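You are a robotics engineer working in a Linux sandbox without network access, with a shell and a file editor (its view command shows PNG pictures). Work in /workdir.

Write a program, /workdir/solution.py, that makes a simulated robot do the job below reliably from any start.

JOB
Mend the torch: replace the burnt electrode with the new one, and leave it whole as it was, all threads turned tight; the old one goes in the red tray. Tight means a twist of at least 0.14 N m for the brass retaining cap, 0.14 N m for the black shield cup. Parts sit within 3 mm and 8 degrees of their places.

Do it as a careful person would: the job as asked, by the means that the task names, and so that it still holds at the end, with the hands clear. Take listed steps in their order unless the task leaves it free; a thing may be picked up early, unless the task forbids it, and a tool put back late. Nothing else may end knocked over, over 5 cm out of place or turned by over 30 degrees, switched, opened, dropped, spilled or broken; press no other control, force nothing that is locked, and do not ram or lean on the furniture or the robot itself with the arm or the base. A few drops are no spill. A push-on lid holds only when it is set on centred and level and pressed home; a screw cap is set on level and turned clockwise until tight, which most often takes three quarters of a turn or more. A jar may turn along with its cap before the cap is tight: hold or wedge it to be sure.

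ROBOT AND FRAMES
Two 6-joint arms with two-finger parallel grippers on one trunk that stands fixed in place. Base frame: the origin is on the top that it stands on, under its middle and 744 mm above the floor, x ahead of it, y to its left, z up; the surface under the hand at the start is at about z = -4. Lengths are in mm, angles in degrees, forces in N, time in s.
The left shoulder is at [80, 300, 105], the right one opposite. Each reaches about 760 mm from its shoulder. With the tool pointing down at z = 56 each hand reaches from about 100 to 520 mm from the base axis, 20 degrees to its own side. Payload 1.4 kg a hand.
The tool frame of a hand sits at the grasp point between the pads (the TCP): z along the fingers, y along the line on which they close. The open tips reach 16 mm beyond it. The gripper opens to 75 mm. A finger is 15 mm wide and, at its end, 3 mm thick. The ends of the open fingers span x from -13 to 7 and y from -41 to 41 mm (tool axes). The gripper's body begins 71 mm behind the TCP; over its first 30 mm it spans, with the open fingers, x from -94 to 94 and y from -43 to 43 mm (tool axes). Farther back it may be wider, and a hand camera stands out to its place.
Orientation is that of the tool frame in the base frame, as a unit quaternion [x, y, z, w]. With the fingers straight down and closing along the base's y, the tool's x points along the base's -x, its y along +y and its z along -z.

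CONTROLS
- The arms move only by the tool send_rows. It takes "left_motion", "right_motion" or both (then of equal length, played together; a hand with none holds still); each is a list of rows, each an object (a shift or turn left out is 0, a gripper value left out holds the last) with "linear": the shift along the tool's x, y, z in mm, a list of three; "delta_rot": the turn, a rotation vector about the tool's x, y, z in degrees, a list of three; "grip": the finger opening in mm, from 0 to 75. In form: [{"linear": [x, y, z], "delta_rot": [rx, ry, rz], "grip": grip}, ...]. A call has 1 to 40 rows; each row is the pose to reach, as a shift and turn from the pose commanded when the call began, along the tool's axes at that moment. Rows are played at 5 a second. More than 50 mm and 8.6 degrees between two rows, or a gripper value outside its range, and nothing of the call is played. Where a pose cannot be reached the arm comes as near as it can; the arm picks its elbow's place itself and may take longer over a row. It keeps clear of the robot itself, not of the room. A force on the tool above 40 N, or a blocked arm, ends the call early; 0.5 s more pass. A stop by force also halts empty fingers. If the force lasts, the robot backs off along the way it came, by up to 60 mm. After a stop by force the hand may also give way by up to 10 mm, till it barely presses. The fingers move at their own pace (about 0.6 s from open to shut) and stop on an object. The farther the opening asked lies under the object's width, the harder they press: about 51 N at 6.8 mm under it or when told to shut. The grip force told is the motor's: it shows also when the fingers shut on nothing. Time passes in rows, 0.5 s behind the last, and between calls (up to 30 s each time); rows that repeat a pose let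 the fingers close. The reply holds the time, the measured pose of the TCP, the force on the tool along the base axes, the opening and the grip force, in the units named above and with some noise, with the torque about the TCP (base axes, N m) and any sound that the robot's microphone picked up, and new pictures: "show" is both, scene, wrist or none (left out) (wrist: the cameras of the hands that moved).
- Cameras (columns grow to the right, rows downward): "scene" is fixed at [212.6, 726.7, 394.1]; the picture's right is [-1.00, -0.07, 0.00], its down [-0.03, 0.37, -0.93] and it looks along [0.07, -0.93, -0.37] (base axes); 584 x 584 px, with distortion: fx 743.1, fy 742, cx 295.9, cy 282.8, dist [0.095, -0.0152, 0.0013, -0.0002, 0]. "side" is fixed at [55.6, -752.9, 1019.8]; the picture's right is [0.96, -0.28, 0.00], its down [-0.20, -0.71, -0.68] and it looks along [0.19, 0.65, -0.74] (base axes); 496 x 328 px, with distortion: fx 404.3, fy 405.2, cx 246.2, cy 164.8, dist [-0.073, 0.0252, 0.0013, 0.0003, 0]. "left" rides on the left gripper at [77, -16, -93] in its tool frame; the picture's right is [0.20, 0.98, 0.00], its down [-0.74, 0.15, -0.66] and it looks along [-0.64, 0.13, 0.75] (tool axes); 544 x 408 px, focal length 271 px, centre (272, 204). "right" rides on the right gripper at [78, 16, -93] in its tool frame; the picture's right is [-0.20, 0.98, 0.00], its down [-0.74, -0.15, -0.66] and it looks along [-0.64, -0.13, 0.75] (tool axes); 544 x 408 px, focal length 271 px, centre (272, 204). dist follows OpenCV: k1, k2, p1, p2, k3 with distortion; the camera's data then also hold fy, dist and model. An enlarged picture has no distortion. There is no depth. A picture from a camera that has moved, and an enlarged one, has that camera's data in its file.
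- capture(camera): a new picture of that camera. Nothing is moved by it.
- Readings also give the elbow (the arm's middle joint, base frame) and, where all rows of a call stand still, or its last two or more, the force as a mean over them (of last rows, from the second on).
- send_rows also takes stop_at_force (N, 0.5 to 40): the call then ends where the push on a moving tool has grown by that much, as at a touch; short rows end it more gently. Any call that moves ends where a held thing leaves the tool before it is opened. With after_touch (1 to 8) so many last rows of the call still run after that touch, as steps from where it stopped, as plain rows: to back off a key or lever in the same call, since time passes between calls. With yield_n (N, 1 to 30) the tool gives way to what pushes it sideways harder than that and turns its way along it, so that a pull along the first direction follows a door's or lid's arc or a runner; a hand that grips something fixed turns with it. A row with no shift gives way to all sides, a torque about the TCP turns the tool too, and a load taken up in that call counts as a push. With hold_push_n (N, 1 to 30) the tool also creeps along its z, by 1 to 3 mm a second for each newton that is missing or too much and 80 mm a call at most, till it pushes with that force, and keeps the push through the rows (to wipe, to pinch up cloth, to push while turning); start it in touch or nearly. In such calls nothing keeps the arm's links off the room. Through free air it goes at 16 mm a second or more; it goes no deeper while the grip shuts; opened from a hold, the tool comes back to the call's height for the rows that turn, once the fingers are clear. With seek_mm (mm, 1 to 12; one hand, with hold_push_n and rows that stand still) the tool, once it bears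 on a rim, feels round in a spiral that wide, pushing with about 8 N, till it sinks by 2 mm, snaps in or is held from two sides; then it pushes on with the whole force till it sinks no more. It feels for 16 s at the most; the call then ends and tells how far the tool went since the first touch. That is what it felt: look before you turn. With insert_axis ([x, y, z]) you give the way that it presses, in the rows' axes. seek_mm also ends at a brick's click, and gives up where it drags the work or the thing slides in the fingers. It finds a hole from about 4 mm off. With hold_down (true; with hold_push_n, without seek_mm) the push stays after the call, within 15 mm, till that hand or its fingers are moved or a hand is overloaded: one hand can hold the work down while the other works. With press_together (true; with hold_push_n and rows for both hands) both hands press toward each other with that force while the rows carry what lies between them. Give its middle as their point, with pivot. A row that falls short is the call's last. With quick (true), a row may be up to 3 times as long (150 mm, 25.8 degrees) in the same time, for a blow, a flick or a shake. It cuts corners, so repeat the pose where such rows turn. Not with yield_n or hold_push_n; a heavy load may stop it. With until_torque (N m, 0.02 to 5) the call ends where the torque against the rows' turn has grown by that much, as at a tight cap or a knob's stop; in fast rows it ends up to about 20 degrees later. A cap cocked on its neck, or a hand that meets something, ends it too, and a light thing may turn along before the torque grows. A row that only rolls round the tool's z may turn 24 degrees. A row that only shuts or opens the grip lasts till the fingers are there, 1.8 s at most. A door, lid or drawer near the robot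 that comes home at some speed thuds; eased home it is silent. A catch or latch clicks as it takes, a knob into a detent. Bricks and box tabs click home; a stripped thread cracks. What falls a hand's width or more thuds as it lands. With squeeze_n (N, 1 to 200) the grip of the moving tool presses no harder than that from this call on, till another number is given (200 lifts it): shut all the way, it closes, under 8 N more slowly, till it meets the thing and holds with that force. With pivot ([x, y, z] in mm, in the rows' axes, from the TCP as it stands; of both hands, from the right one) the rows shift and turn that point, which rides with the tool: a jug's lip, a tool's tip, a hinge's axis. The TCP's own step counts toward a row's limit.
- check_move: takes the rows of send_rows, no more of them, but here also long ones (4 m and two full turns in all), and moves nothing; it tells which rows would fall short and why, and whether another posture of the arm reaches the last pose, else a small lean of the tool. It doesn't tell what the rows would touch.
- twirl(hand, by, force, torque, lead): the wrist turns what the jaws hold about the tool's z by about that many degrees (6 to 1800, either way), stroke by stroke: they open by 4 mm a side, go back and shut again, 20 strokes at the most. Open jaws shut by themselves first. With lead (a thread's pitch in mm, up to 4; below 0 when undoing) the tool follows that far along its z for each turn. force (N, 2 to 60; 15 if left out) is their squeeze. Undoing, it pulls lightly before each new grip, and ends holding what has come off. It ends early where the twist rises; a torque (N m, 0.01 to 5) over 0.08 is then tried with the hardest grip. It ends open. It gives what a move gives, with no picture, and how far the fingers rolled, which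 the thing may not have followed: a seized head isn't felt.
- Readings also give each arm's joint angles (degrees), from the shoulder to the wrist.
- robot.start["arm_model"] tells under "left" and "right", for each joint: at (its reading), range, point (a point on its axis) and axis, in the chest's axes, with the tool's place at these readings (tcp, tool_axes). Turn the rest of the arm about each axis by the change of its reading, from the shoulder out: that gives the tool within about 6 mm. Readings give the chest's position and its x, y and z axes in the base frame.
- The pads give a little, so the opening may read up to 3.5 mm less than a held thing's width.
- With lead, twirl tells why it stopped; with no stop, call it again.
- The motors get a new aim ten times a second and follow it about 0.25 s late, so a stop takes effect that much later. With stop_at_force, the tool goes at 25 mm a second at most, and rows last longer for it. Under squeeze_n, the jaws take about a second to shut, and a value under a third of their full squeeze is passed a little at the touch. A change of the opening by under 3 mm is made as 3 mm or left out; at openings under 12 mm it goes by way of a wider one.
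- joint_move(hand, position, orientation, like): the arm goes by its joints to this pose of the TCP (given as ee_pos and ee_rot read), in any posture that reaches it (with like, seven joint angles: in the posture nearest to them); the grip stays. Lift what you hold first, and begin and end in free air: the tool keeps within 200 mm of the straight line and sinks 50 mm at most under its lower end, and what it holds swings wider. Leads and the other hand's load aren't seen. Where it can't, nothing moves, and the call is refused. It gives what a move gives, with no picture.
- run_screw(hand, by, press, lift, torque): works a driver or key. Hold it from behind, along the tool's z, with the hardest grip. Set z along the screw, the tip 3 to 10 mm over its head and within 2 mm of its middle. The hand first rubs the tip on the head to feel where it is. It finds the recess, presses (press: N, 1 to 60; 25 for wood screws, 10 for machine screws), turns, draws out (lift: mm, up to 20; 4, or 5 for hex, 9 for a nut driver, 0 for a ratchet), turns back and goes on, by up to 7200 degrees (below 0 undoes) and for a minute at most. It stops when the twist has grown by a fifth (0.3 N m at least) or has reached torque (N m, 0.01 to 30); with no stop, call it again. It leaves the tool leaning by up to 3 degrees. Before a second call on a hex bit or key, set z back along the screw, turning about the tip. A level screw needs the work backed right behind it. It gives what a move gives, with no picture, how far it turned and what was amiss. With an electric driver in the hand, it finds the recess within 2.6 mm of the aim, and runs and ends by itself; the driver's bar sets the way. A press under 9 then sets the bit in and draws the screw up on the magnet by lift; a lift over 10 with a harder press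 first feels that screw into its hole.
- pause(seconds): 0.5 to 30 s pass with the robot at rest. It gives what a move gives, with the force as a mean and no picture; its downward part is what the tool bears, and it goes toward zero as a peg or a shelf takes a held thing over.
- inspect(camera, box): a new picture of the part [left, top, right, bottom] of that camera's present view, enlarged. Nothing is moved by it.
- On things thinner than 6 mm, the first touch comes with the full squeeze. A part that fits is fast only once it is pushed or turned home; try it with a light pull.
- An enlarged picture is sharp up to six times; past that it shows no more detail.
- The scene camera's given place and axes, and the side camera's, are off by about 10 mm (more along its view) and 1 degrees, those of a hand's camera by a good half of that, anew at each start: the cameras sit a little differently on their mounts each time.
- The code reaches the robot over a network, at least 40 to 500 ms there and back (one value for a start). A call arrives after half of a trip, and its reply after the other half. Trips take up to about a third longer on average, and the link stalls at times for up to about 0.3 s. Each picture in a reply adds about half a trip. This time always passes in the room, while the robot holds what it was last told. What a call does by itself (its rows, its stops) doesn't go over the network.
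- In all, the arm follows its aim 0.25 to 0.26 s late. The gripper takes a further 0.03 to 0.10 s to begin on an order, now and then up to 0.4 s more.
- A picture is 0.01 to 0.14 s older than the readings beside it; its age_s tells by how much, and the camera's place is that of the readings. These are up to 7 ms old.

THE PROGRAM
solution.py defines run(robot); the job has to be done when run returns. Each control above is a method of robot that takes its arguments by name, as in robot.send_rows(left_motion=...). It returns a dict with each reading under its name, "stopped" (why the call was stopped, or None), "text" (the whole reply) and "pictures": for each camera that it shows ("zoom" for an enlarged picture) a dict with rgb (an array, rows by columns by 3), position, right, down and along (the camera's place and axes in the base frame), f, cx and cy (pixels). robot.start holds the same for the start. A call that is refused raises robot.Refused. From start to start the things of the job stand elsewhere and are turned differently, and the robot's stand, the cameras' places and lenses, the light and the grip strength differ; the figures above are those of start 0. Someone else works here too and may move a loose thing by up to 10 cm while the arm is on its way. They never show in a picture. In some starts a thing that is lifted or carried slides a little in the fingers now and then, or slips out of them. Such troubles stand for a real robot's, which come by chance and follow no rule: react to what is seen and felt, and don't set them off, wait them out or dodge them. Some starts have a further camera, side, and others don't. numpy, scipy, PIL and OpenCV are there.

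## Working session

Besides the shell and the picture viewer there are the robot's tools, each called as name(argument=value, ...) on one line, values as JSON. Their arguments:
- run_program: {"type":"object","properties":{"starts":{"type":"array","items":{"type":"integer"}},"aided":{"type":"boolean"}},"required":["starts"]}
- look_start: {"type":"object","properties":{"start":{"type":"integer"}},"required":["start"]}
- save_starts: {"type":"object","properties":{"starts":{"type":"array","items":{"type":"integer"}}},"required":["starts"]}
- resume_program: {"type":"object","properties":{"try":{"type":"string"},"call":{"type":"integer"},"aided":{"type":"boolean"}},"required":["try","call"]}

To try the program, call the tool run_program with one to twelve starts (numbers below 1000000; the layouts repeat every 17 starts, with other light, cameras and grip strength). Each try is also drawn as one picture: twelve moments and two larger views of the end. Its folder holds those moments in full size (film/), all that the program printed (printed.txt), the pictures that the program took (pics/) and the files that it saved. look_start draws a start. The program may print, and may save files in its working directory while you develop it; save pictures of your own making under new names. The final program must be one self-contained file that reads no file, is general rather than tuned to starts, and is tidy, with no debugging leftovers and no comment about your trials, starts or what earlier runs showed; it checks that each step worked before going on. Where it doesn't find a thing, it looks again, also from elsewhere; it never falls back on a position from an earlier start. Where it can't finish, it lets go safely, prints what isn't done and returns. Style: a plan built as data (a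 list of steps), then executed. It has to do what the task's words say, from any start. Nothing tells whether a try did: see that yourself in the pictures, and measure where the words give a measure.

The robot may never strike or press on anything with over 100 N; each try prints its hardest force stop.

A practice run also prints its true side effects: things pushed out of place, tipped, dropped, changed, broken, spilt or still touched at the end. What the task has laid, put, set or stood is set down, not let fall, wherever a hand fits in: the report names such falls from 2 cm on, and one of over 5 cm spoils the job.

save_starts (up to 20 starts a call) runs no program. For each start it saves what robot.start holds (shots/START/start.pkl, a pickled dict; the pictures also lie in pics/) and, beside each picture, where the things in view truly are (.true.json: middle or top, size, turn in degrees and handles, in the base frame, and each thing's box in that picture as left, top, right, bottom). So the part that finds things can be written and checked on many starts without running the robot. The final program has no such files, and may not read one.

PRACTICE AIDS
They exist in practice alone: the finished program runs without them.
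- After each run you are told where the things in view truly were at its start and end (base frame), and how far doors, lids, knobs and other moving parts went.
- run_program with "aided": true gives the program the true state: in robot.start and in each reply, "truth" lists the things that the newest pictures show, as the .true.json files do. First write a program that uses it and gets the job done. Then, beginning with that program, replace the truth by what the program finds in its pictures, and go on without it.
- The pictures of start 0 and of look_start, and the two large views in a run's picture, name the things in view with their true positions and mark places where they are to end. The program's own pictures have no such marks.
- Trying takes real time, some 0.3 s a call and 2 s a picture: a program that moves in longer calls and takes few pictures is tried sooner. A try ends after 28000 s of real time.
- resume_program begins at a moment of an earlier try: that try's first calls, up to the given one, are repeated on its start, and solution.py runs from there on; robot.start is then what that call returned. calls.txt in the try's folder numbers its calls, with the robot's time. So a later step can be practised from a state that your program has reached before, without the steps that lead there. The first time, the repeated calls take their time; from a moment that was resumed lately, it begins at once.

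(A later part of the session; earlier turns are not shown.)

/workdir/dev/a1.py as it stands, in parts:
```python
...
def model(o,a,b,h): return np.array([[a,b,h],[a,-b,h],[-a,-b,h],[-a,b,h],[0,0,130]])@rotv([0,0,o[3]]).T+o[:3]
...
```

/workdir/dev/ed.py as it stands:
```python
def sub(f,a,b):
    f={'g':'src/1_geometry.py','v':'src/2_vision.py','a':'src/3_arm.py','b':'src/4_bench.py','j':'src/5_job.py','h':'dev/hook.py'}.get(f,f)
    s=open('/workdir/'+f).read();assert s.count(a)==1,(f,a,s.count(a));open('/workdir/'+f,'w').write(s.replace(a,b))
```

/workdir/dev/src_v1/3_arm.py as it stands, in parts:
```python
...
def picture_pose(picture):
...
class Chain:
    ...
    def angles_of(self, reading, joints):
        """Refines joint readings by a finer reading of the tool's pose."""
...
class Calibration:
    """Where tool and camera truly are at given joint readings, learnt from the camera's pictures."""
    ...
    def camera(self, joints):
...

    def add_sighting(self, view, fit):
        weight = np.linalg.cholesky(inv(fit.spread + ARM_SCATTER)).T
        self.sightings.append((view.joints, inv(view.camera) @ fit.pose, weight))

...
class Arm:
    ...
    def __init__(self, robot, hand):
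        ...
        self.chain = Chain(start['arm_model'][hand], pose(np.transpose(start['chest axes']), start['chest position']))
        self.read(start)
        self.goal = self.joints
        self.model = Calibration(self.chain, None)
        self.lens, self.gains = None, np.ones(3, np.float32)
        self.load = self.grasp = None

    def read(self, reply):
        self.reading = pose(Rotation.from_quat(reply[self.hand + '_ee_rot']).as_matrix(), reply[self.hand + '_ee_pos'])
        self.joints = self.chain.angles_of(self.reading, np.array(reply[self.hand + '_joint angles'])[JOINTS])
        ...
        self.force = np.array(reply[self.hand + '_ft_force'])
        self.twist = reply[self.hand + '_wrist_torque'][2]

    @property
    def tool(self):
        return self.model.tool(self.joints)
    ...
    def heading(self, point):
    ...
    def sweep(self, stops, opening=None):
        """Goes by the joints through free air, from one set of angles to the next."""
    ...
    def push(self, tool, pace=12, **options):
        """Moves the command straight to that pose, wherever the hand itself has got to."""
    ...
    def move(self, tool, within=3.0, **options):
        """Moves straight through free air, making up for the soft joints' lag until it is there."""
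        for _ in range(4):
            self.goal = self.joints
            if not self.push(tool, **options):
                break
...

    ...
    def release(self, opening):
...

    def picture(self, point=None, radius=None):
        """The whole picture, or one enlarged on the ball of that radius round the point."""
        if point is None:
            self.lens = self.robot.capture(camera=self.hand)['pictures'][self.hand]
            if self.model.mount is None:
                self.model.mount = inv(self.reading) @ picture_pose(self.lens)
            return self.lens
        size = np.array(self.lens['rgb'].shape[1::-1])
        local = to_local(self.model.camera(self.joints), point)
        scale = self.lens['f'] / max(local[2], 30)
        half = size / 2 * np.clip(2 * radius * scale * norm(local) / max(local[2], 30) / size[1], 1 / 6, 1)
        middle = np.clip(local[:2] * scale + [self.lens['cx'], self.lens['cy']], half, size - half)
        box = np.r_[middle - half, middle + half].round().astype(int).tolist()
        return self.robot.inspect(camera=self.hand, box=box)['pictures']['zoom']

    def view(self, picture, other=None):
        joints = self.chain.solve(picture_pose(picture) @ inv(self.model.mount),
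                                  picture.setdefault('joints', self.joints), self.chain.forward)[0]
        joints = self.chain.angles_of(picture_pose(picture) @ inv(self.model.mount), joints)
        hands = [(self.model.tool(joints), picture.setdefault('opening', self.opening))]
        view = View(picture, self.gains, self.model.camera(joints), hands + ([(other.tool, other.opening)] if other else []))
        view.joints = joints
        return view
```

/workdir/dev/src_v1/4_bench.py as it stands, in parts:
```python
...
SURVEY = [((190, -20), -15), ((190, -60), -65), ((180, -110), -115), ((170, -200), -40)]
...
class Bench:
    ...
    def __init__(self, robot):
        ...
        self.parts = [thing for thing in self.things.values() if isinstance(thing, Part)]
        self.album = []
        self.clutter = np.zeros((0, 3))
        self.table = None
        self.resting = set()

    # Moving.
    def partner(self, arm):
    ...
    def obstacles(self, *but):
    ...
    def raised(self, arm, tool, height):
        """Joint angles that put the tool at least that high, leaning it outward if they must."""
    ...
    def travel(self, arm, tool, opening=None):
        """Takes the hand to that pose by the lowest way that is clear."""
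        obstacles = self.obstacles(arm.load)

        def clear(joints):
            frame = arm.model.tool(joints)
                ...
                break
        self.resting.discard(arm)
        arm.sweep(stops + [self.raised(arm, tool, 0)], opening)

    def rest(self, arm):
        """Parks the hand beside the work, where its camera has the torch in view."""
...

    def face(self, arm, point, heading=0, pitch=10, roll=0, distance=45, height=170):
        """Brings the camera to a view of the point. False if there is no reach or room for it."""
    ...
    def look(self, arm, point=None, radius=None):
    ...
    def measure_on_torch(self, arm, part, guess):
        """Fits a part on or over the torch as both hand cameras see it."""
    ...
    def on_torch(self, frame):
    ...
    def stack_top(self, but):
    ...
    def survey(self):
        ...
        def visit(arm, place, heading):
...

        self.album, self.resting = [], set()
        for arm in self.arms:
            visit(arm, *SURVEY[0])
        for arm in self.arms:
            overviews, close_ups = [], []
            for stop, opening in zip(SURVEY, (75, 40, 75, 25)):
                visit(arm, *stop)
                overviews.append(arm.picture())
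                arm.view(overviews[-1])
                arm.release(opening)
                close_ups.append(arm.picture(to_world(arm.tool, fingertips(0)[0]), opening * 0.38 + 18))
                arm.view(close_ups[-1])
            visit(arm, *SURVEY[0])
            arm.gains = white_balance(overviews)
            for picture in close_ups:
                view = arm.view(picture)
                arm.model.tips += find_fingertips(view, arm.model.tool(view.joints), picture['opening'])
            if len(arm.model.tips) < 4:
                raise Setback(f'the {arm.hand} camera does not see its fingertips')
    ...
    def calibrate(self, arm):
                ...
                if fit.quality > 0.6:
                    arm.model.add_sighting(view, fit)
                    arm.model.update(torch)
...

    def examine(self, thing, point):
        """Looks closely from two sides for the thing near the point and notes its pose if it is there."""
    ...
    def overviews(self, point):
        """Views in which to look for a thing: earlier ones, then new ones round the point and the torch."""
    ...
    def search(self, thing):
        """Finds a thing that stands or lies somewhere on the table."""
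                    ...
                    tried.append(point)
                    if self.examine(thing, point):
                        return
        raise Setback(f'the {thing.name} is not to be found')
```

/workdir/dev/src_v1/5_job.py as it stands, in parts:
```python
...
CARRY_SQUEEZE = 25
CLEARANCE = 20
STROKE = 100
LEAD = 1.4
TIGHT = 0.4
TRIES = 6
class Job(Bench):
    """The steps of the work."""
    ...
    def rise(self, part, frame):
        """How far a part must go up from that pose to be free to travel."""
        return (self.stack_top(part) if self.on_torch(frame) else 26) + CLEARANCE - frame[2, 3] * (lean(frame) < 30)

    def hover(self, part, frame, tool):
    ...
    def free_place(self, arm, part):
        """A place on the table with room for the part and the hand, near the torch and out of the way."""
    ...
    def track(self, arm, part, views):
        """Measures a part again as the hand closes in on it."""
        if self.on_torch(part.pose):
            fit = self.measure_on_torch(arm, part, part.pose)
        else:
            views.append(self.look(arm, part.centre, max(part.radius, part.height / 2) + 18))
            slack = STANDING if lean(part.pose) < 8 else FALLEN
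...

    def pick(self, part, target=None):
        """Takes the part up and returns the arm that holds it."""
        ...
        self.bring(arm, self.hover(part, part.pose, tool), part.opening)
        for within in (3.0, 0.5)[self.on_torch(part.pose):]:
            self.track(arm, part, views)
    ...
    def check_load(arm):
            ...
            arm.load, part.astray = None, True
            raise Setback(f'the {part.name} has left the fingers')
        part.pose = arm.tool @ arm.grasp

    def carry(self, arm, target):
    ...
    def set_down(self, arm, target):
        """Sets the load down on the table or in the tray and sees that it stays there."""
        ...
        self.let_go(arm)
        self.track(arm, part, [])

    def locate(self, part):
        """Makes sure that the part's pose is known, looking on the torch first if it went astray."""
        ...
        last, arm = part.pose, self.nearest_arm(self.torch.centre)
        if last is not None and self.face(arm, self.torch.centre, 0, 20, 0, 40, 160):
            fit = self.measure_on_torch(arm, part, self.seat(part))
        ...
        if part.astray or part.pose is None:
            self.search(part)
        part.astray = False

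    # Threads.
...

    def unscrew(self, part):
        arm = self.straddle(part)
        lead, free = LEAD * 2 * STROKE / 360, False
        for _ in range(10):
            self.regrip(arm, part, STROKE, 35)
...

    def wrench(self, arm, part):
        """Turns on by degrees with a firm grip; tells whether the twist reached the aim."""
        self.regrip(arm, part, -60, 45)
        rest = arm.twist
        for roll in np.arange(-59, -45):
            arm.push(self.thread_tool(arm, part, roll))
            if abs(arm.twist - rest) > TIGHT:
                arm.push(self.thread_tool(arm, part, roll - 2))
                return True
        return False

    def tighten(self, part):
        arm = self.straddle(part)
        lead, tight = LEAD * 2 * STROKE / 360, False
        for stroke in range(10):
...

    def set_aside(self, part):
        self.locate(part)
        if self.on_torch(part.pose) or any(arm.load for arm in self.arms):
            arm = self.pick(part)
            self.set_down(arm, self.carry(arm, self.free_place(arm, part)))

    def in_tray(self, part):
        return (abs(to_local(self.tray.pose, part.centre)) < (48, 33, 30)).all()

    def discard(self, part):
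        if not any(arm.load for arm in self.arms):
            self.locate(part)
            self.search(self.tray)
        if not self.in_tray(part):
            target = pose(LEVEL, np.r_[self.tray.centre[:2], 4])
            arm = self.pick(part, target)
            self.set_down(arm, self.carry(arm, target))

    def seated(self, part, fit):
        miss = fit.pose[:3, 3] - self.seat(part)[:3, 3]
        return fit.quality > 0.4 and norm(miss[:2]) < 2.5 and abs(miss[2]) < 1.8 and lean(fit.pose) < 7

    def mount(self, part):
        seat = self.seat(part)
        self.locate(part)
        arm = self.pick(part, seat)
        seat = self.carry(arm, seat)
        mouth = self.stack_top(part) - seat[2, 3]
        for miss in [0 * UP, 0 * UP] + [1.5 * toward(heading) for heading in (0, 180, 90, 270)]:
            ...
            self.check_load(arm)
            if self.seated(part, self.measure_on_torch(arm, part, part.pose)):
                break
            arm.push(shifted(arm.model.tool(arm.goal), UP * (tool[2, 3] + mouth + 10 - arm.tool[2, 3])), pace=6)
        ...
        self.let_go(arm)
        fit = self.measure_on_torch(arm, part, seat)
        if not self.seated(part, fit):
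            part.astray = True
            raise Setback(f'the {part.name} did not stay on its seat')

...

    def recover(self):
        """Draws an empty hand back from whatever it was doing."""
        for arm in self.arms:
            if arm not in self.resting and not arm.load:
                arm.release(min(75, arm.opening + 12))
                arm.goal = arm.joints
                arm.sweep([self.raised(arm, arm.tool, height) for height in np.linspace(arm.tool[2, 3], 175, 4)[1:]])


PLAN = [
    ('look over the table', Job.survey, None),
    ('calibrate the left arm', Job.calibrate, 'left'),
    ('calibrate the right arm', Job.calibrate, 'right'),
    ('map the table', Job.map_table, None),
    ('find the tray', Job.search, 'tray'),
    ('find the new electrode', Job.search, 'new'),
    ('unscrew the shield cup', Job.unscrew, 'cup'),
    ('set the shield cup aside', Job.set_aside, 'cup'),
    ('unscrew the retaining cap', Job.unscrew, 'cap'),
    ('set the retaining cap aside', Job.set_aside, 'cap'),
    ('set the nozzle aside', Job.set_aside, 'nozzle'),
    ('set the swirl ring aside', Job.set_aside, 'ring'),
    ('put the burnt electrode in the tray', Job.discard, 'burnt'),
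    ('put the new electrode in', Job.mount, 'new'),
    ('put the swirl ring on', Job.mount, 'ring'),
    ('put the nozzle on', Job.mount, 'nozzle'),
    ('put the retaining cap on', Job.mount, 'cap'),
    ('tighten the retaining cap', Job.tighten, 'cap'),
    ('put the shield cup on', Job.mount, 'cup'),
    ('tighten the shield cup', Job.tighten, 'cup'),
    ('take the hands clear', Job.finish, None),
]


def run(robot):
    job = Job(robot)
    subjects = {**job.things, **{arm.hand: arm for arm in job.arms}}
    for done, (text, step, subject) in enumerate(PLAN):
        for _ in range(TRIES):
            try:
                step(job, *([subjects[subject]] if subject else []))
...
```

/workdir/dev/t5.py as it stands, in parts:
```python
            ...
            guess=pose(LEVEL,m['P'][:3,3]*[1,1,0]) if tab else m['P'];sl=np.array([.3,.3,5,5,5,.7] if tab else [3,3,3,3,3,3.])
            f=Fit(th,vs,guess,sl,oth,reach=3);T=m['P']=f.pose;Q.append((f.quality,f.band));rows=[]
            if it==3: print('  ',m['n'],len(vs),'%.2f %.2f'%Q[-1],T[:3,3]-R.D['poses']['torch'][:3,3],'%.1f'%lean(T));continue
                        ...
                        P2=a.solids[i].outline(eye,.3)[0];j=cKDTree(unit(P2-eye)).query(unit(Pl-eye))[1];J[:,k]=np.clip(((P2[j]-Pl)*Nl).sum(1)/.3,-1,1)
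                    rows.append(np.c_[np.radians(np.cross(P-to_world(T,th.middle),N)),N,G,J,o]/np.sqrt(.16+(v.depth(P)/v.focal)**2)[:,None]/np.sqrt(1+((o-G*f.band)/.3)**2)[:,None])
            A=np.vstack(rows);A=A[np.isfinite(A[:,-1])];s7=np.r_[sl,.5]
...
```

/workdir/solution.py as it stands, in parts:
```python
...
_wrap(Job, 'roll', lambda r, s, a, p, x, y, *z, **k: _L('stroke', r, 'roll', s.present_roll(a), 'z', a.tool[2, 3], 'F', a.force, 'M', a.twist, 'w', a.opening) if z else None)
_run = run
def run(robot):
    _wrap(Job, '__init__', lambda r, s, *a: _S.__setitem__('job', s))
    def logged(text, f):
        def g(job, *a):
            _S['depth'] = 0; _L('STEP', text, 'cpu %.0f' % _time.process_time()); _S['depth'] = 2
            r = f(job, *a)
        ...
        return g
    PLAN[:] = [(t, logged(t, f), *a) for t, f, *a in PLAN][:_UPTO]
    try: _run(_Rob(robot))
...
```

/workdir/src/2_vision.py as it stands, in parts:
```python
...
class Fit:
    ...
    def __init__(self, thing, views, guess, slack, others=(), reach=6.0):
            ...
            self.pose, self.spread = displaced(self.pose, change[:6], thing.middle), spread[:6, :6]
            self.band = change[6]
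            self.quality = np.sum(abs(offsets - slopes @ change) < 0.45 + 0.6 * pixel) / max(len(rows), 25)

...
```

View /workdir/v/b.png

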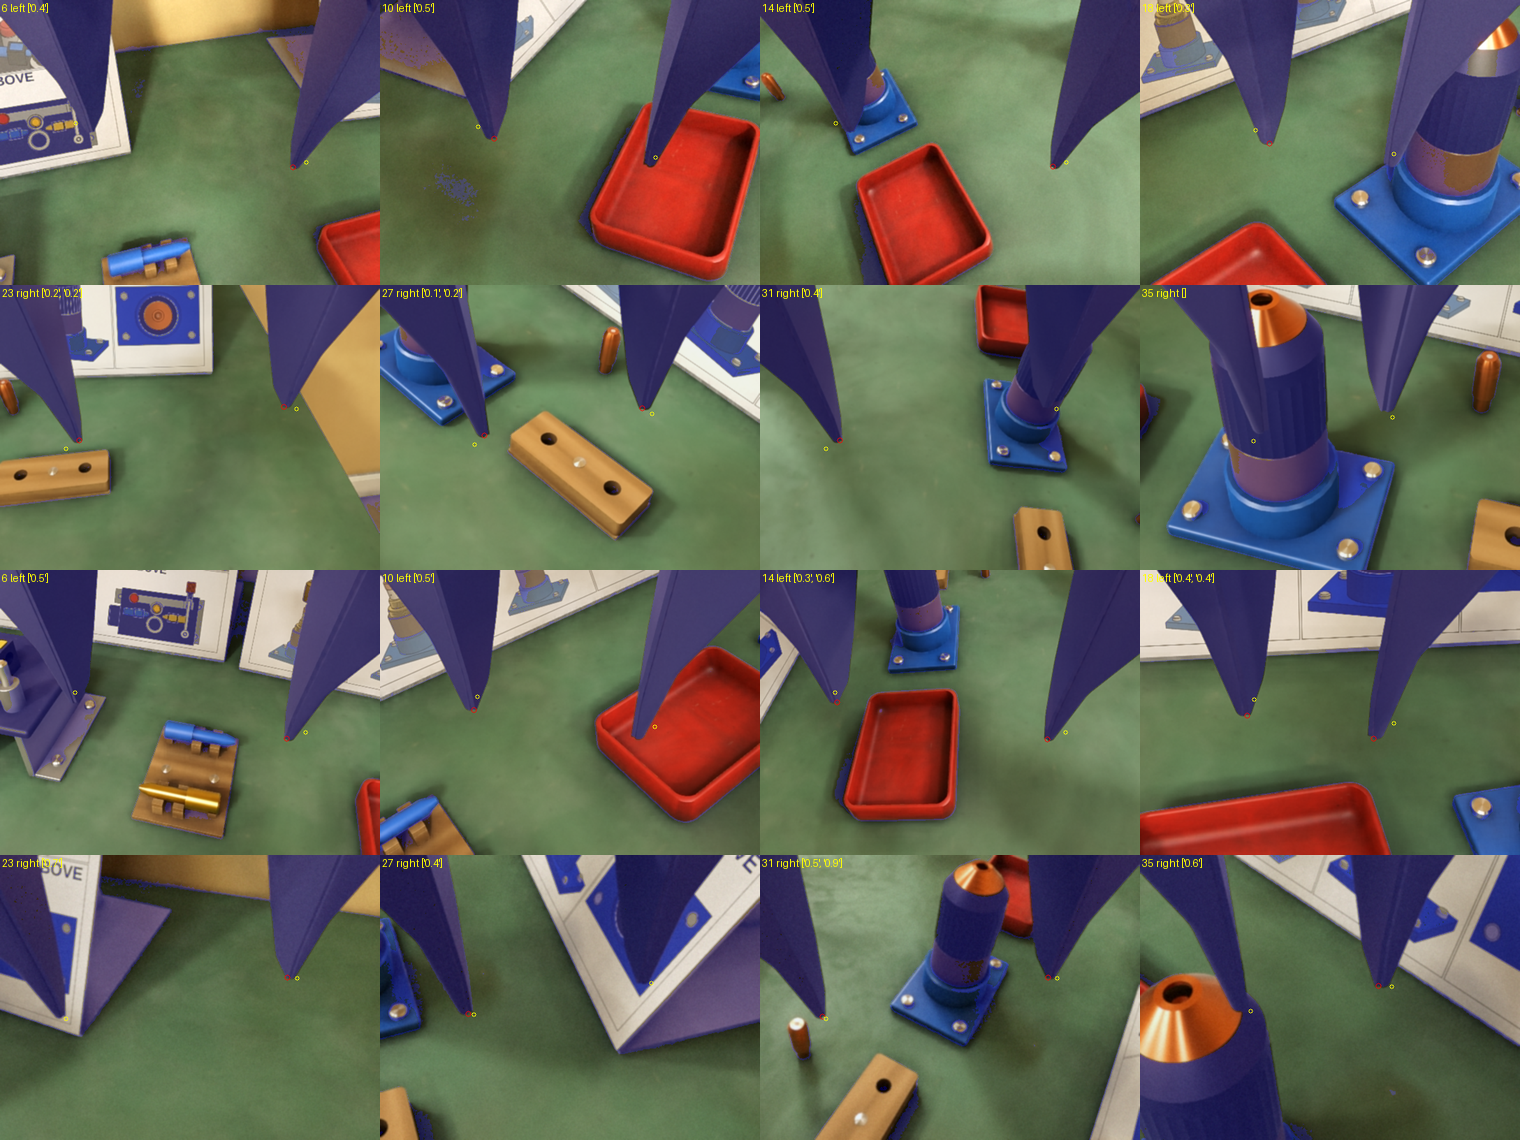

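```bash
cd /workdir && python3 - <<'E'
exec(open('dev/ed.py').read())
sub('v',"""
            self.band = change[6]""","")
sub('dev/t5.py',"(f.quality,f.band)","(f.quality,0)");sub('dev/t5.py',"-G*f.band","")
# arm
sub('a',"""        self.read(start)
        self.goal = self.joints
        self.model = Calibration(self.chain, None)
        self.lens, self.gains = None, np.ones(3, np.float32)
        self.load = self.grasp = None
""","""        self.model = Calibration(self.chain, None)
        self.lens, self.gains = None, np.ones(3, np.float32)
        self.load = self.grasp = None
        self.read(start)
        self.goal = self.joints
""")
sub('a',"""        self.twist = reply[self.hand + '_wrist_torque'][2]
""","""        self.twist = reply[self.hand + '_wrist_torque'][2]
        if self.load:
            self.load.pose = self.tool @ self.grasp
""")
sub('a',"""        for _ in range(4):
            self.goal = self.joints
            if not self.push""","""        for gain in (1, 0.8, 0.5):
            self.goal = self.goal + gain * (self.joints - self.goal)
            if not self.push""")
# bench
sub('b',"""        self.table = None
        self.resting = set()
""","""        self.table = None
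""")
sub('b',"""        obstacles = self.obstacles(arm.load)

""","""        obstacles, opening = self.obstacles(arm.load), None if arm.load else opening

""")
sub('b',"""        self.resting.discard(arm)
""","")
s=open('src/4_bench.py').read()
a=s.index("    def rest(self, arm):");b=s.index("    def face(")
s=s[:a]+'''    def rest(self, arm, work=None):
        """Parks the hand well beside the work, where its camera has the torch in view."""
        place = arm.shoulder + [165, 0, 225]
        for point, room in ((self.torch.centre, 310), (work, 270)):
            if point is not None:
                place[1] = arm.side * max(arm.side * place[1], arm.side * point[1] + room)
        to_torch = (self.torch.centre + 50 * UP - place) @ aim(arm.heading(place), 20)
        tool = pose(aim(arm.heading(place), 20, np.clip(bearing(-to_torch), -108, 108)), place)
        if abs(self.raised(arm, tool, 0) - arm.joints).max() > 4:
            self.travel(arm, tool, opening=75)

    def bring(self, arm, tool, opening=None):
        """Takes the hand to that pose while the other one keeps out of its way."""
        self.rest(self.partner(arm), min(tool[:3, 3], arm.tool[:3, 3], key=lambda point: arm.side * point[1]))
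        self.travel(arm, tool, opening)
        self.rest(self.partner(arm), tool[:3, 3])

'''+s[b:]
open('src/4_bench.py','w').write(s)
sub('b',"self.album, self.resting = [], set()","self.album = []")
sub('b',"""            for stop, opening in zip(SURVEY, (75, 40, 75, 25)):
                visit(arm, *stop)
                overviews.append(arm.picture())
                arm.view(overviews[-1])
                arm.release(opening)
                close_ups.append(arm.picture(to_world(arm.tool, fingertips(0)[0]), opening * 0.38 + 18))
                arm.view(close_ups[-1])
""","""            for stop in SURVEY:
                visit(arm, *stop)
                overviews.append(arm.picture())
                close_ups.append(arm.picture(to_world(arm.tool, fingertips(0)[0]), 46))
                arm.release(30)
                close_ups.append(arm.picture(to_world(arm.tool, fingertips(0)[0]), 30))
""")
s=open('src/3_arm.py').read()
a=s.index("    def picture(self")
s=s[:a]+'''    def picture(self, point=None, radius=None):
        """The whole picture, or one enlarged on the ball of that radius round the point."""
        if point is None:
            picture = self.lens = self.robot.capture(camera=self.hand)['pictures'][self.hand]
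        else:
            picture = self.robot.inspect(camera=self.hand, box=self.box(point, radius))['pictures']['zoom']
        if self.model.mount is None:
            self.model.mount = inv(self.reading) @ picture_pose(picture)
        joints = self.chain.angles_of(picture_pose(picture) @ inv(self.model.mount), self.joints)
        return {**picture, 'joints': joints, 'opening': self.opening}

    def box(self, point, radius):
        size = np.array(self.lens['rgb'].shape[1::-1])
        local = to_local(self.model.camera(self.joints), point)
        scale = self.lens['f'] / max(local[2], 30)
        half = size / 2 * np.clip(2 * radius * scale * norm(local) / max(local[2], 30) / size[1], 1 / 6, 1)
        middle = np.clip(local[:2] * scale + [self.lens['cx'], self.lens['cy']], half, size - half)
        return np.r_[middle - half, middle + half].round().astype(int).tolist()

    def view(self, picture, *in_sight):
        hands = [(self.model.tool(picture['joints']), picture['opening'])]
        hands += [(arm.tool, arm.opening) for arm in in_sight]
        return View(picture, self.gains, self.model.camera(picture['joints']), hands)


'''
open('src/3_arm.py','w').write(s)
sub('a',"""    def add_sighting(self, view, fit):""","""    def add_sighting(self, joints, fit):""")
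sub('a',"(view.joints, inv(view.camera) @ fit.pose, weight)","(joints, inv(self.camera(joints)) @ fit.pose, weight)")
sub('b',"add_sighting(view, fit)","add_sighting(picture['joints'], fit)")
sub('b',"""                view = arm.view(picture)
                arm.model.tips += find_fingertips(view, arm.model.tool(view.joints), picture['opening'])
""","""                tool = arm.model.tool(picture['joints'])
                arm.model.tips += find_fingertips(arm.view(picture), tool, picture['opening'])
""")
sub('b',"""    def examine(self""",'''    def still_bare(self, arm, place, radius):
        """Looks whether the table is still bare round the place, and notes what is not."""
        view = self.look(arm, place, radius + 15)
        cells = self.table.data[self.table.query_ball_point(place, radius)]
        sight = cells[:, None] + unit(view.eye - cells)[:, None] * np.arange(0, 200, 5)[:, None]
        cells = cells[self.obstacles().query(sight, distance_upper_bound=20)[0].min(axis=1) > 10]
        strange = cv2.medianBlur(1 - view.shade('green'), 5) * cv2.erode(view.clear, np.ones((15, 15)))
        cells = cells[sample(strange, view.project(cells[None]))[0] > 0.8]
        if len(cells) >= 6:
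            self.clutter = np.vstack([self.clutter] + [cells + UP * level for level in range(4, 50, 8)])
        return len(cells) < 6

    def examine(self''')
sub('b',"""                    if self.examine(thing, point):
                        return
""","""                    if self.examine(thing, point):
                        thing.astray = False
                        return
""")
# job
sub('j',"""        return (self.stack_top(part) if self.on_torch(frame) else 26) + CLEARANCE - frame[2, 3] * (lean(frame) < 30)
""","""        return self.stack_top(part) + CLEARANCE - frame[2, 3] if self.on_torch(frame) else OVER_LOOSE_THINGS
""")
sub('j',"CLEARANCE = 20\n","CLEARANCE = 20\nOVER_LOOSE_THINGS = 75\n")
sub('j',"TIGHT = 0.4","TIGHT = 0.35")
sub('j',"(3.0, 0.5)","(3.0, 0.7)")
sub('j',"""            raise Setback(f'the {part.name} has left the fingers')
        part.pose = arm.tool @ arm.grasp
""","""            raise Setback(f'the {part.name} has left the fingers')
""")
s=open('src/5_job.py').read()
a=s.index("    def wrench(");b=s.index("    def tighten(")
s=s[:a]+'''    def wrench(self, arm, part):
        """Turns on degree by degree with a firm grip; tells whether the twist reached the aim."""
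        self.regrip(arm, part, -60, 45)
        rest, twists = arm.twist, []
        for roll in range(-59, -10):
            arm.push(self.thread_tool(arm, part, roll))
            twists.append(arm.twist - rest)
            if twists[-1] > TIGHT + 0.1 or np.mean(twists[-2:]) > TIGHT:
                return True
            if len(twists) >= 12 and max(twists) < 0.1:
                return False
        return np.median(twists[-20:]) > 0.6 * TIGHT

'''+s[b:]
a=s.index("    def set_aside(");b=s.index("    def seated(")
s=s[:a]+'''    def set_aside(self, part):
        if self.on_torch(part.pose) or self.holder(part):
            arm = self.pick(part)
            for _ in range(4):
                target = self.carry(arm, self.free_place(arm, part))
                if self.still_bare(arm, target[:3, 3], part.radius + 30):
                    break
            self.set_down(arm, target)

    def in_tray(self, part):
        return not self.holder(part) and (abs(to_local(self.tray.pose, part.centre)) < (48, 33, 30)).all()

    def discard(self, part):
        self.locate(self.tray)
        if not self.in_tray(part):
            arm = self.pick(part, self.tray_floor)
            target = self.carry(arm, self.tray_floor)
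            self.track(arm, self.tray, [])
            self.set_down(arm, target)

    @property
    def tray_floor(self):
        return pose(LEVEL, np.r_[self.tray.centre[:2], 4])

'''+s[b:]
a=s.index("    def recover(")
s=s[:a]+'''    def recover(self):
        """Draws the hands straight up from whatever they were doing."""
        for arm in self.arms:
            if arm.tool[2, 3] < 160:
                if not arm.load:
                    arm.release(min(75, arm.opening + 12))
                arm.goal = arm.joints
                arm.sweep([self.raised(arm, arm.tool, height) for height in np.linspace(arm.tool[2, 3], 175, 5)[1:]])

    def put_down(self):
        for arm in self.arms:
            if arm.load:
                self.set_aside(arm.load)

    def attempt(self, text, subject, actions):
        """Carries out a step of the plan, beginning it again after a setback; tells whether it worked."""
        subjects = {**self.things, **{arm.hand: arm for arm in self.arms}}
        for attempt in range(TRIES):
            try:
                if attempt:
                    self.recover()
                for action in actions:
                    action(self, *([subjects[subject]] if subject else []))
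                return True
            except (Setback, self.arms[0].robot.Refused) as trouble:
                print(f'While trying to {text}: {trouble}')
        return False


PLAN = [
    ('look over the table', None, [Job.survey]),
    ('calibrate the left arm', 'left', [Job.calibrate]),
    ('calibrate the right arm', 'right', [Job.calibrate]),
    ('map the table', None, [Job.map_table]),
    ('find the tray', 'tray', [Job.locate]),
    ('find the new electrode', 'new', [Job.locate]),
    ('take the shield cup off', 'cup', [Job.locate, Job.unscrew, Job.set_aside]),
    ('take the retaining cap off', 'cap', [Job.locate, Job.unscrew, Job.set_aside]),
    ('take the nozzle off', 'nozzle', [Job.locate, Job.set_aside]),
    ('take the swirl ring off', 'ring', [Job.locate, Job.set_aside]),
    ('put the burnt electrode in the tray', 'burnt', [Job.locate, Job.discard]),
    ('put the new electrode in', 'new', [Job.locate, Job.mount]),
    ('put the swirl ring on', 'ring', [Job.locate, Job.mount]),
    ('put the nozzle on', 'nozzle', [Job.locate, Job.mount]),
    ('screw the retaining cap on', 'cap', [Job.locate, Job.mount, Job.tighten]),
    ('screw the shield cup on', 'cup', [Job.locate, Job.mount, Job.tighten]),
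    ('see that the burnt electrode is in the tray', 'burnt', [Job.revisit_tray, Job.discard]),
]
CLOSING = [
    ('put down what the hands hold', None, [Job.recover, Job.put_down]),
    ('take the hands clear', None, [Job.finish]),
]


def run(robot):
    job = Job(robot)
    undone = list(itertools.dropwhile(lambda step: job.attempt(*step), PLAN))
    undone += [step for step in CLOSING if not job.attempt(*step)]
    print('Not done: ' + '; '.join(step[0] for step in undone) if undone else 'The torch is mended.')
'''
open('src/5_job.py','w').write(s)
sub('j',"""        for arm in self.arms:
            if arm.load is part:
                return arm
        cost,""","""        if self.holder(part):
            return self.holder(part)
        cost,""")
sub('j',"""    def pick(self""","""    def holder(self, part):
        return next((arm for arm in self.arms if arm.load is part), None)

    def pick(self""")
sub('j',"""        if last is not None and self.face(""","""        if last is not None and last[2, 3] > 50 and self.face(""")
sub('j',"""            self.search(part)
        part.astray = False
""","""            self.search(part)
""")
sub('j',"""    def unscrew(self, part):
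""","""    def unscrew(self, part):
        if self.holder(part) or not self.on_torch(part.pose):
            return
""")
sub('j',"""    def seated(self, part, fit):
        miss = fit.pose[:3, 3] - self.seat(part)[:3, 3]
        return fit.quality > 0.4 and norm(miss[:2]) < 2.5 and abs(miss[2]) < 1.8 and lean(fit.pose) < 7
""","""    def revisit_tray(self, part):
        self.search(self.tray)
        self.search(part)

    def seated(self, part, frame):
        miss = frame[:3, 3] - self.seat(part)[:3, 3]
        return norm(miss[:2]) < 2.5 and -part.thread - 1.8 < miss[2] < 1.8 and lean(frame) < 7
""")
sub('j',"""        seat = self.seat(part)
        self.locate(part)
        arm = self.pick(part, seat)
        seat = self.carry(arm, seat)
""","""        if not self.holder(part) and self.seated(part, part.pose):
            return
        arm = self.pick(part, self.seat(part))
        seat = self.carry(arm, self.seat(part))
""")
sub('j',"""            if self.seated(part, self.measure_on_torch(arm, part, part.pose)):
""","""            fit = self.measure_on_torch(arm, part, part.pose)
            if self.seated(part, fit.pose if fit.quality > 0.4 else part.pose):
""")
sub('j',"""        fit = self.measure_on_torch(arm, part, seat)
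        if not self.seated(part, fit):
            part.astray = True
""","""        self.track(arm, part, [])
        if not self.seated(part, part.pose):
""")
sub('j',"""        for arm in self.arms:
            self.rest(arm)
""","""        if self.torch.pose is not None:
            for arm in sorted(self.arms, key=lambda arm: arm.side * (arm.tool[1, 3] - self.torch.centre[1])):
                self.rest(arm)
""")
# hook
sub('h',"""_L('STEP', text, 'cpu""","""_L('STEP', text, '/', f.__name__, 'cpu""")
sub('h',"""    PLAN[:] = [(t, logged(t, f), *a) for t, f, *a in PLAN][:_UPTO]""","""    PLAN[:] = [(t, s, [logged(t, f) for f in fs]) for t, s, fs in PLAN][:_UPTO]""")
sub('h',"""_run = run
""","""_wrap(Bench, 'still_bare', lambda r, s, a, p, q: _L('bare', r, _rel(p)))
_run = run
""")
E
sh mk.sh "TRIES=3"; python3 -m pyflakes solution.py 2>/dev/null | head
```

```text
(no output)
```

run_program(starts=[0,1,2,4,5,6], aided=true)

```text
start 0: the program ran to its end; ended at 1162 s after 608 calls; force stops 0; side effects: none; picture: runs/013_start0/film.png
truly, at the start (base frame, mm): new electrode middle [409.0, 85.0, 16.0], turned -2.0 degrees; black shield cup middle [338.0, 55.0, 92.0], turned -79.0 degrees; red tray top [308.0, 202.0, 0.0], turned -79.0 degrees; blue inlet guide middle [326.0, 392.0, 14.0], turned -168.0 degrees; red tray middle [308.0, 202.0, 8.0], turned -79.0 degrees; brass outlet guide middle [266.0, 384.0, 14.0], turned 12.0 degrees; torch leaflet middle [556.0, 120.0, 129.0], turned -74.0 degrees; yellow axle cap middle [172.0, 398.0, 4.0], turned 101.0 degrees; red pivot cap middle [160.0, 457.0, 4.0], turned 101.0 degrees; feed drive leaflet middle [499.0, 638.0, 129.0], turned -79.0 degrees
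truly, at the end (base frame, mm): new electrode middle [338.0, 54.0, 88.0], turned 15.0 degrees; black shield cup middle [338.0, 55.0, 92.0], turned 40.0 degrees; burnt electrode middle [309.0, 200.0, 20.0], turned -28.0 degrees; red tray top [308.0, 202.0, 0.0], turned -79.0 degrees; brass outlet guide middle [266.0, 384.0, 14.0], turned 12.0 degrees; blue inlet guide middle [326.0, 392.0, 14.0], turned -168.0 degrees; yellow axle cap middle [172.0, 398.0, 4.0], turned 101.0 degrees; red pivot cap middle [160.0, 457.0, 4.0], turned 101.0 degrees; red tray middle [308.0, 202.0, 8.0], turned -79.0 degrees; square-bored drive roll middle [118.0, 663.0, 2.0], turned -79.0 degrees; feed drive leaflet middle [499.0, 638.0, 129.0], turned -79.0 degrees; torch leaflet middle [556.0, 120.0, 129.0], turned -74.0 degrees
[608] The torch is mended.

start 1: the program ran to its end; ended at 1484 s after 643 calls; force stops 0; side effects: none; picture: runs/013_start1/film.png
truly, at the start (base frame, mm): new electrode middle [290.0, -190.0, 13.0], turned -6.0 degrees; black shield cup middle [347.0, -43.0, 89.0], turned -89.0 degrees; red tray top [344.0, 107.0, -3.0], turned -89.0 degrees; blue inlet guide middle [395.0, 292.0, 11.0], turned -179.0 degrees; brass outlet guide middle [334.0, 294.0, 11.0], turned 1.0 degrees; yellow axle cap middle [244.0, 325.0, 1.0], turned 91.0 degrees; red pivot cap middle [242.0, 385.0, 1.0], turned 91.0 degrees; red tray middle [344.0, 107.0, 5.0], turned -89.0 degrees; pressure roller middle [241.0, 450.0, -1.0], turned -89.0 degrees; torch leaflet middle [589.0, -94.0, 125.0], turned -83.0 degrees; feed drive leaflet middle [609.0, 503.0, 125.0], turned -89.0 degrees; black roll knob middle [239.0, 520.0, 5.0], turned 91.0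 degrees; square-bored drive roll middle [238.0, 595.0, -1.0], turned -89.0 degrees; pressure arm middle [319.0, 689.0, 12.0], turned 1.0 degrees
truly, at the end (base frame, mm): new electrode middle [347.0, -42.0, 85.0], turned 11.0 degrees; black shield cup middle [347.0, -43.0, 89.0], turned 30.0 degrees; burnt electrode middle [343.0, 107.0, 17.0], turned -70.0 degrees; red tray top [344.0, 107.0, -3.0], turned -89.0 degrees; yellow axle cap middle [244.0, 325.0, 1.0], turned 91.0 degrees; brass outlet guide middle [334.0, 294.0, 11.0], turned 1.0 degrees; red pivot cap middle [242.0, 385.0, 1.0], turned 91.0 degrees; blue inlet guide middle [395.0, 292.0, 11.0], turned -179.0 degrees; pressure roller middle [241.0, 450.0, -1.0], turned -89.0 degrees; red tray middle [344.0, 107.0, 5.0], turned -89.0 degrees; black roll knob middle [239.0, 520.0, 5.0], turned 91.0 degrees; square-bored drive roll middle [238.0, 595.0, -1.0], turned -89.0 degrees
[342] While trying to put the swirl ring on: the swirl ring is not where it was
[354] While trying to put the swirl ring on: the swirl ring is not where it was
[643] The torch is mended.

start 2: the program ran to its end; ended at 1381 s after 634 calls; force stops 0; side effects: none; picture: runs/013_start2/film.png
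truly, at the start (base frame, mm): new electrode middle [141.0, -178.0, 13.0], turned 21.0 degrees; black shield cup middle [261.0, -30.0, 89.0], turned -102.0 degrees; red tray top [292.0, 116.0, -3.0], turned -102.0 degrees; blue inlet guide middle [384.0, 284.0, 11.0], turned 168.0 degrees; brass outlet guide middle [326.0, 300.0, 11.0], turned -12.0 degrees; yellow axle cap middle [245.0, 351.0, 1.0], turned 78.0 degrees; red pivot cap middle [257.0, 410.0, 1.0], turned 78.0 degrees; red tray middle [292.0, 116.0, 5.0], turned -102.0 degrees; pressure roller middle [271.0, 474.0, -1.0], turned -102.0 degrees; feed drive leaflet middle [641.0, 441.0, 125.0], turned -102.0 degrees; black roll knob middle [285.0, 542.0, 5.0], turned 78.0 degrees; torch leaflet middle [517.0, -2.0, 125.0], turned -104.0 degrees; pressure arm middle [401.0, 689.0, 12.0], turned -12.0 degrees
truly, at the end (base frame, mm): new electrode middle [261.0, -31.0, 85.0], turned -37.0 degrees; black shield cup middle [261.0, -30.0, 89.0], turned -17.0 degrees; burnt electrode middle [297.0, 114.0, 17.0], turned -51.0 degrees; red tray top [292.0, 116.0, -3.0], turned -102.0 degrees; brass outlet guide middle [326.0, 300.0, 11.0], turned -12.0 degrees; yellow axle cap middle [245.0, 351.0, 1.0], turned 78.0 degrees; red pivot cap middle [257.0, 410.0, 1.0], turned 78.0 degrees; blue inlet guide middle [384.0, 284.0, 11.0], turned 168.0 degrees; pressure roller middle [271.0, 474.0, -1.0], turned -102.0 degrees; red tray middle [292.0, 116.0, 5.0], turned -102.0 degrees; black roll knob middle [285.0, 542.0, 5.0], turned 78.0 degrees; square-bored drive roll middle [301.0, 615.0, -1.0], turned -102.0 degrees; torch leaflet middle [517.0, -2.0, 125.0], turned -104.0 degrees; feed drive leaflet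 middle [641.0, 441.0, 125.0], turned -102.0 degrees
[634] The torch is mended.

start 4: the program ran to its end; ended at 747 s after 369 calls; force stops 0; side effects: none; picture: runs/013_start4/film.png
truly, at the start (base frame, mm): new electrode middle [296.0, -177.0, 13.0], turned -150.0 degrees; black shield cup middle [282.0, -13.0, 89.0], turned -96.0 degrees; red tray top [297.0, 136.0, -3.0], turned -96.0 degrees; blue inlet guide middle [369.0, 313.0, 11.0], turned 175.0 degrees; brass outlet guide middle [310.0, 323.0, 11.0], turned -6.0 degrees; yellow axle cap middle [224.0, 364.0, 1.0], turned 84.0 degrees; red tray middle [297.0, 136.0, 5.0], turned -96.0 degrees; red pivot cap middle [229.0, 424.0, 1.0], turned 84.0 degrees; torch leaflet middle [484.0, -97.0, 125.0], turned -93.0 degrees; pressure roller middle [236.0, 489.0, -1.0], turned -96.0 degrees; feed drive leaflet middle [607.0, 497.0, 125.0], turned -96.0 degrees; black roll knob middle [243.0, 558.0, 5.0], turned 84.0 degrees; square-bored drive roll middle [250.0, 633.0, -1.0], turned -96.0 degrees; pressure arm middle [342.0, 717.0, 12.0], turned -6.0 degrees
truly, at the end (base frame, mm): new electrode middle [282.0, -13.0, 85.0], turned -95.0 degrees; cream swirl ring middle [341.0, -102.0, 1.0], turned -83.0 degrees; copper torch nozzle middle [316.0, -262.0, 5.0], turned -141.0 degrees; brass retaining cap middle [190.0, -94.0, 12.0], turned 31.0 degrees; black shield cup middle [183.0, -2.0, 27.0], turned 39.0 degrees; burnt electrode middle [299.0, 134.0, 17.0], turned -72.0 degrees; red tray top [297.0, 136.0, -3.0], turned -96.0 degrees; brass outlet guide middle [310.0, 323.0, 11.0], turned -6.0 degrees; yellow axle cap middle [224.0, 364.0, 1.0], turned 84.0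 degrees; blue inlet guide middle [369.0, 313.0, 11.0], turned 175.0 degrees; red pivot cap middle [229.0, 424.0, 1.0], turned 84.0 degrees; red tray middle [297.0, 136.0, 5.0], turned -96.0 degrees; pressure roller middle [236.0, 489.0, -1.0], turned -96.0 degrees; black roll knob middle [243.0, 558.0, 5.0], turned 84.0 degrees; torch leaflet middle [484.0, -97.0, 125.0], turned -93.0 degrees; square-bored drive roll middle [250.0, 633.0, -1.0], turned -96.0 degrees
[334] While trying to put the swirl ring on: the swirl ring is not where it was
[346] While trying to put the swirl ring on: the swirl ring is not where it was
[366] While trying to put the swirl ring on: the swirl ring is not where it was
[369] Not done: put the swirl ring on; put the nozzle on; screw the retaining cap on; screw the shield cup on; see t

start 5: the program ran to its end; ended at 1242 s after 605 calls; force stops 0; side effects: none; picture: runs/013_start5/film.png
truly, at the start (base frame, mm): new electrode middle [280.0, -43.0, 16.0], turned -109.0 degrees; black shield cup middle [226.0, 40.0, 92.0], turned -89.0 degrees; red tray top [223.0, 190.0, 0.0], turned -89.0 degrees; blue inlet guide middle [274.0, 374.0, 14.0], turned -179.0 degrees; brass outlet guide middle [214.0, 376.0, 14.0], turned 1.0 degrees; red tray middle [223.0, 190.0, 8.0], turned -89.0 degrees; torch leaflet middle [465.0, 74.0, 128.0], turned -81.0 degrees; feed drive leaflet middle [488.0, 586.0, 128.0], turned -89.0 degrees; black roll knob middle [118.0, 602.0, 8.0], turned 91.0 degrees; square-bored drive roll middle [117.0, 677.0, 2.0], turned -89.0 degrees
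truly, at the end (base frame, mm): black shield cup middle [226.0, 40.0, 92.0], turned 29.0 degrees; burnt electrode middle [223.0, 189.0, 20.0], turned -35.0 degrees; red tray top [223.0, 190.0, 0.0], turned -89.0 degrees; brass outlet guide middle [214.0, 376.0, 14.0], turned 1.0 degrees; blue inlet guide middle [274.0, 374.0, 14.0], turned -179.0 degrees; yellow axle cap middle [123.0, 407.0, 4.0], turned 91.0 degrees; red pivot cap middle [121.0, 467.0, 4.0], turned 91.0 degrees; red tray middle [223.0, 190.0, 8.0], turned -89.0 degrees; pressure roller middle [120.0, 532.0, 2.0], turned -89.0 degrees; black roll knob middle [118.0, 602.0, 8.0], turned 91.0 degrees; feed drive leaflet middle [488.0, 586.0, 128.0], turned -89.0 degrees; torch leaflet middle [465.0, 74.0, 128.0], turned -81.0 degrees; square-bored drive roll middle [117.0, 677.0, 2.0], turned -89.0 degrees
[605] The torch is mended.

start 6: the program ran to its end; ended at 1418 s after 752 calls; force stops 0; side effects: none; picture: runs/013_start6/film.png
truly, at the start (base frame, mm): new electrode middle [83.0, -119.0, 13.0], turned -75.0 degrees; black shield cup middle [184.0, -22.0, 89.0], turned -96.0 degrees; red tray top [199.0, 127.0, -3.0], turned -96.0 degrees; torch leaflet middle [429.0, -160.0, 126.0], turned -101.0 degrees; blue inlet guide middle [273.0, 303.0, 11.0], turned 174.0 degrees; brass outlet guide middle [213.0, 313.0, 11.0], turned -6.0 degrees; feed drive leaflet middle [512.0, 486.0, 126.0], turned -96.0 degrees; red tray middle [199.0, 127.0, 5.0], turned -96.0 degrees; red pivot cap middle [134.0, 415.0, 1.0], turned 84.0 degrees; pressure roller middle [140.0, 480.0, -1.0], turned -96.0 degrees; black roll knob middle [148.0, 550.0, 5.0], turned 84.0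 degrees; square-bored drive roll middle [155.0, 624.0, -1.0], turned -96.0 degrees
truly, at the end (base frame, mm): new electrode middle [183.0, -22.0, 85.0], turned -34.0 degrees; black shield cup middle [184.0, -22.0, 89.0], turned 22.0 degrees; burnt electrode middle [199.0, 126.0, 17.0], turned -49.0 degrees; red tray top [199.0, 127.0, -3.0], turned -96.0 degrees; brass outlet guide middle [213.0, 313.0, 11.0], turned -6.0 degrees; blue inlet guide middle [273.0, 303.0, 11.0], turned 174.0 degrees; red pivot cap middle [134.0, 415.0, 1.0], turned 84.0 degrees; red tray middle [199.0, 127.0, 5.0], turned -96.0 degrees; torch leaflet middle [429.0, -160.0, 126.0], turned -101.0 degrees; pressure roller middle [140.0, 480.0, -1.0], turned -96.0 degrees; black roll knob middle [148.0, 550.0, 5.0], turned 84.0 degrees; feed drive leaflet middle [512.0, 486.0, 126.0], turned -96.0 degrees; square-bored drive roll middle [155.0, 624.0, -1.0], turned -96.0 degrees
[752] The torch is mended.
```

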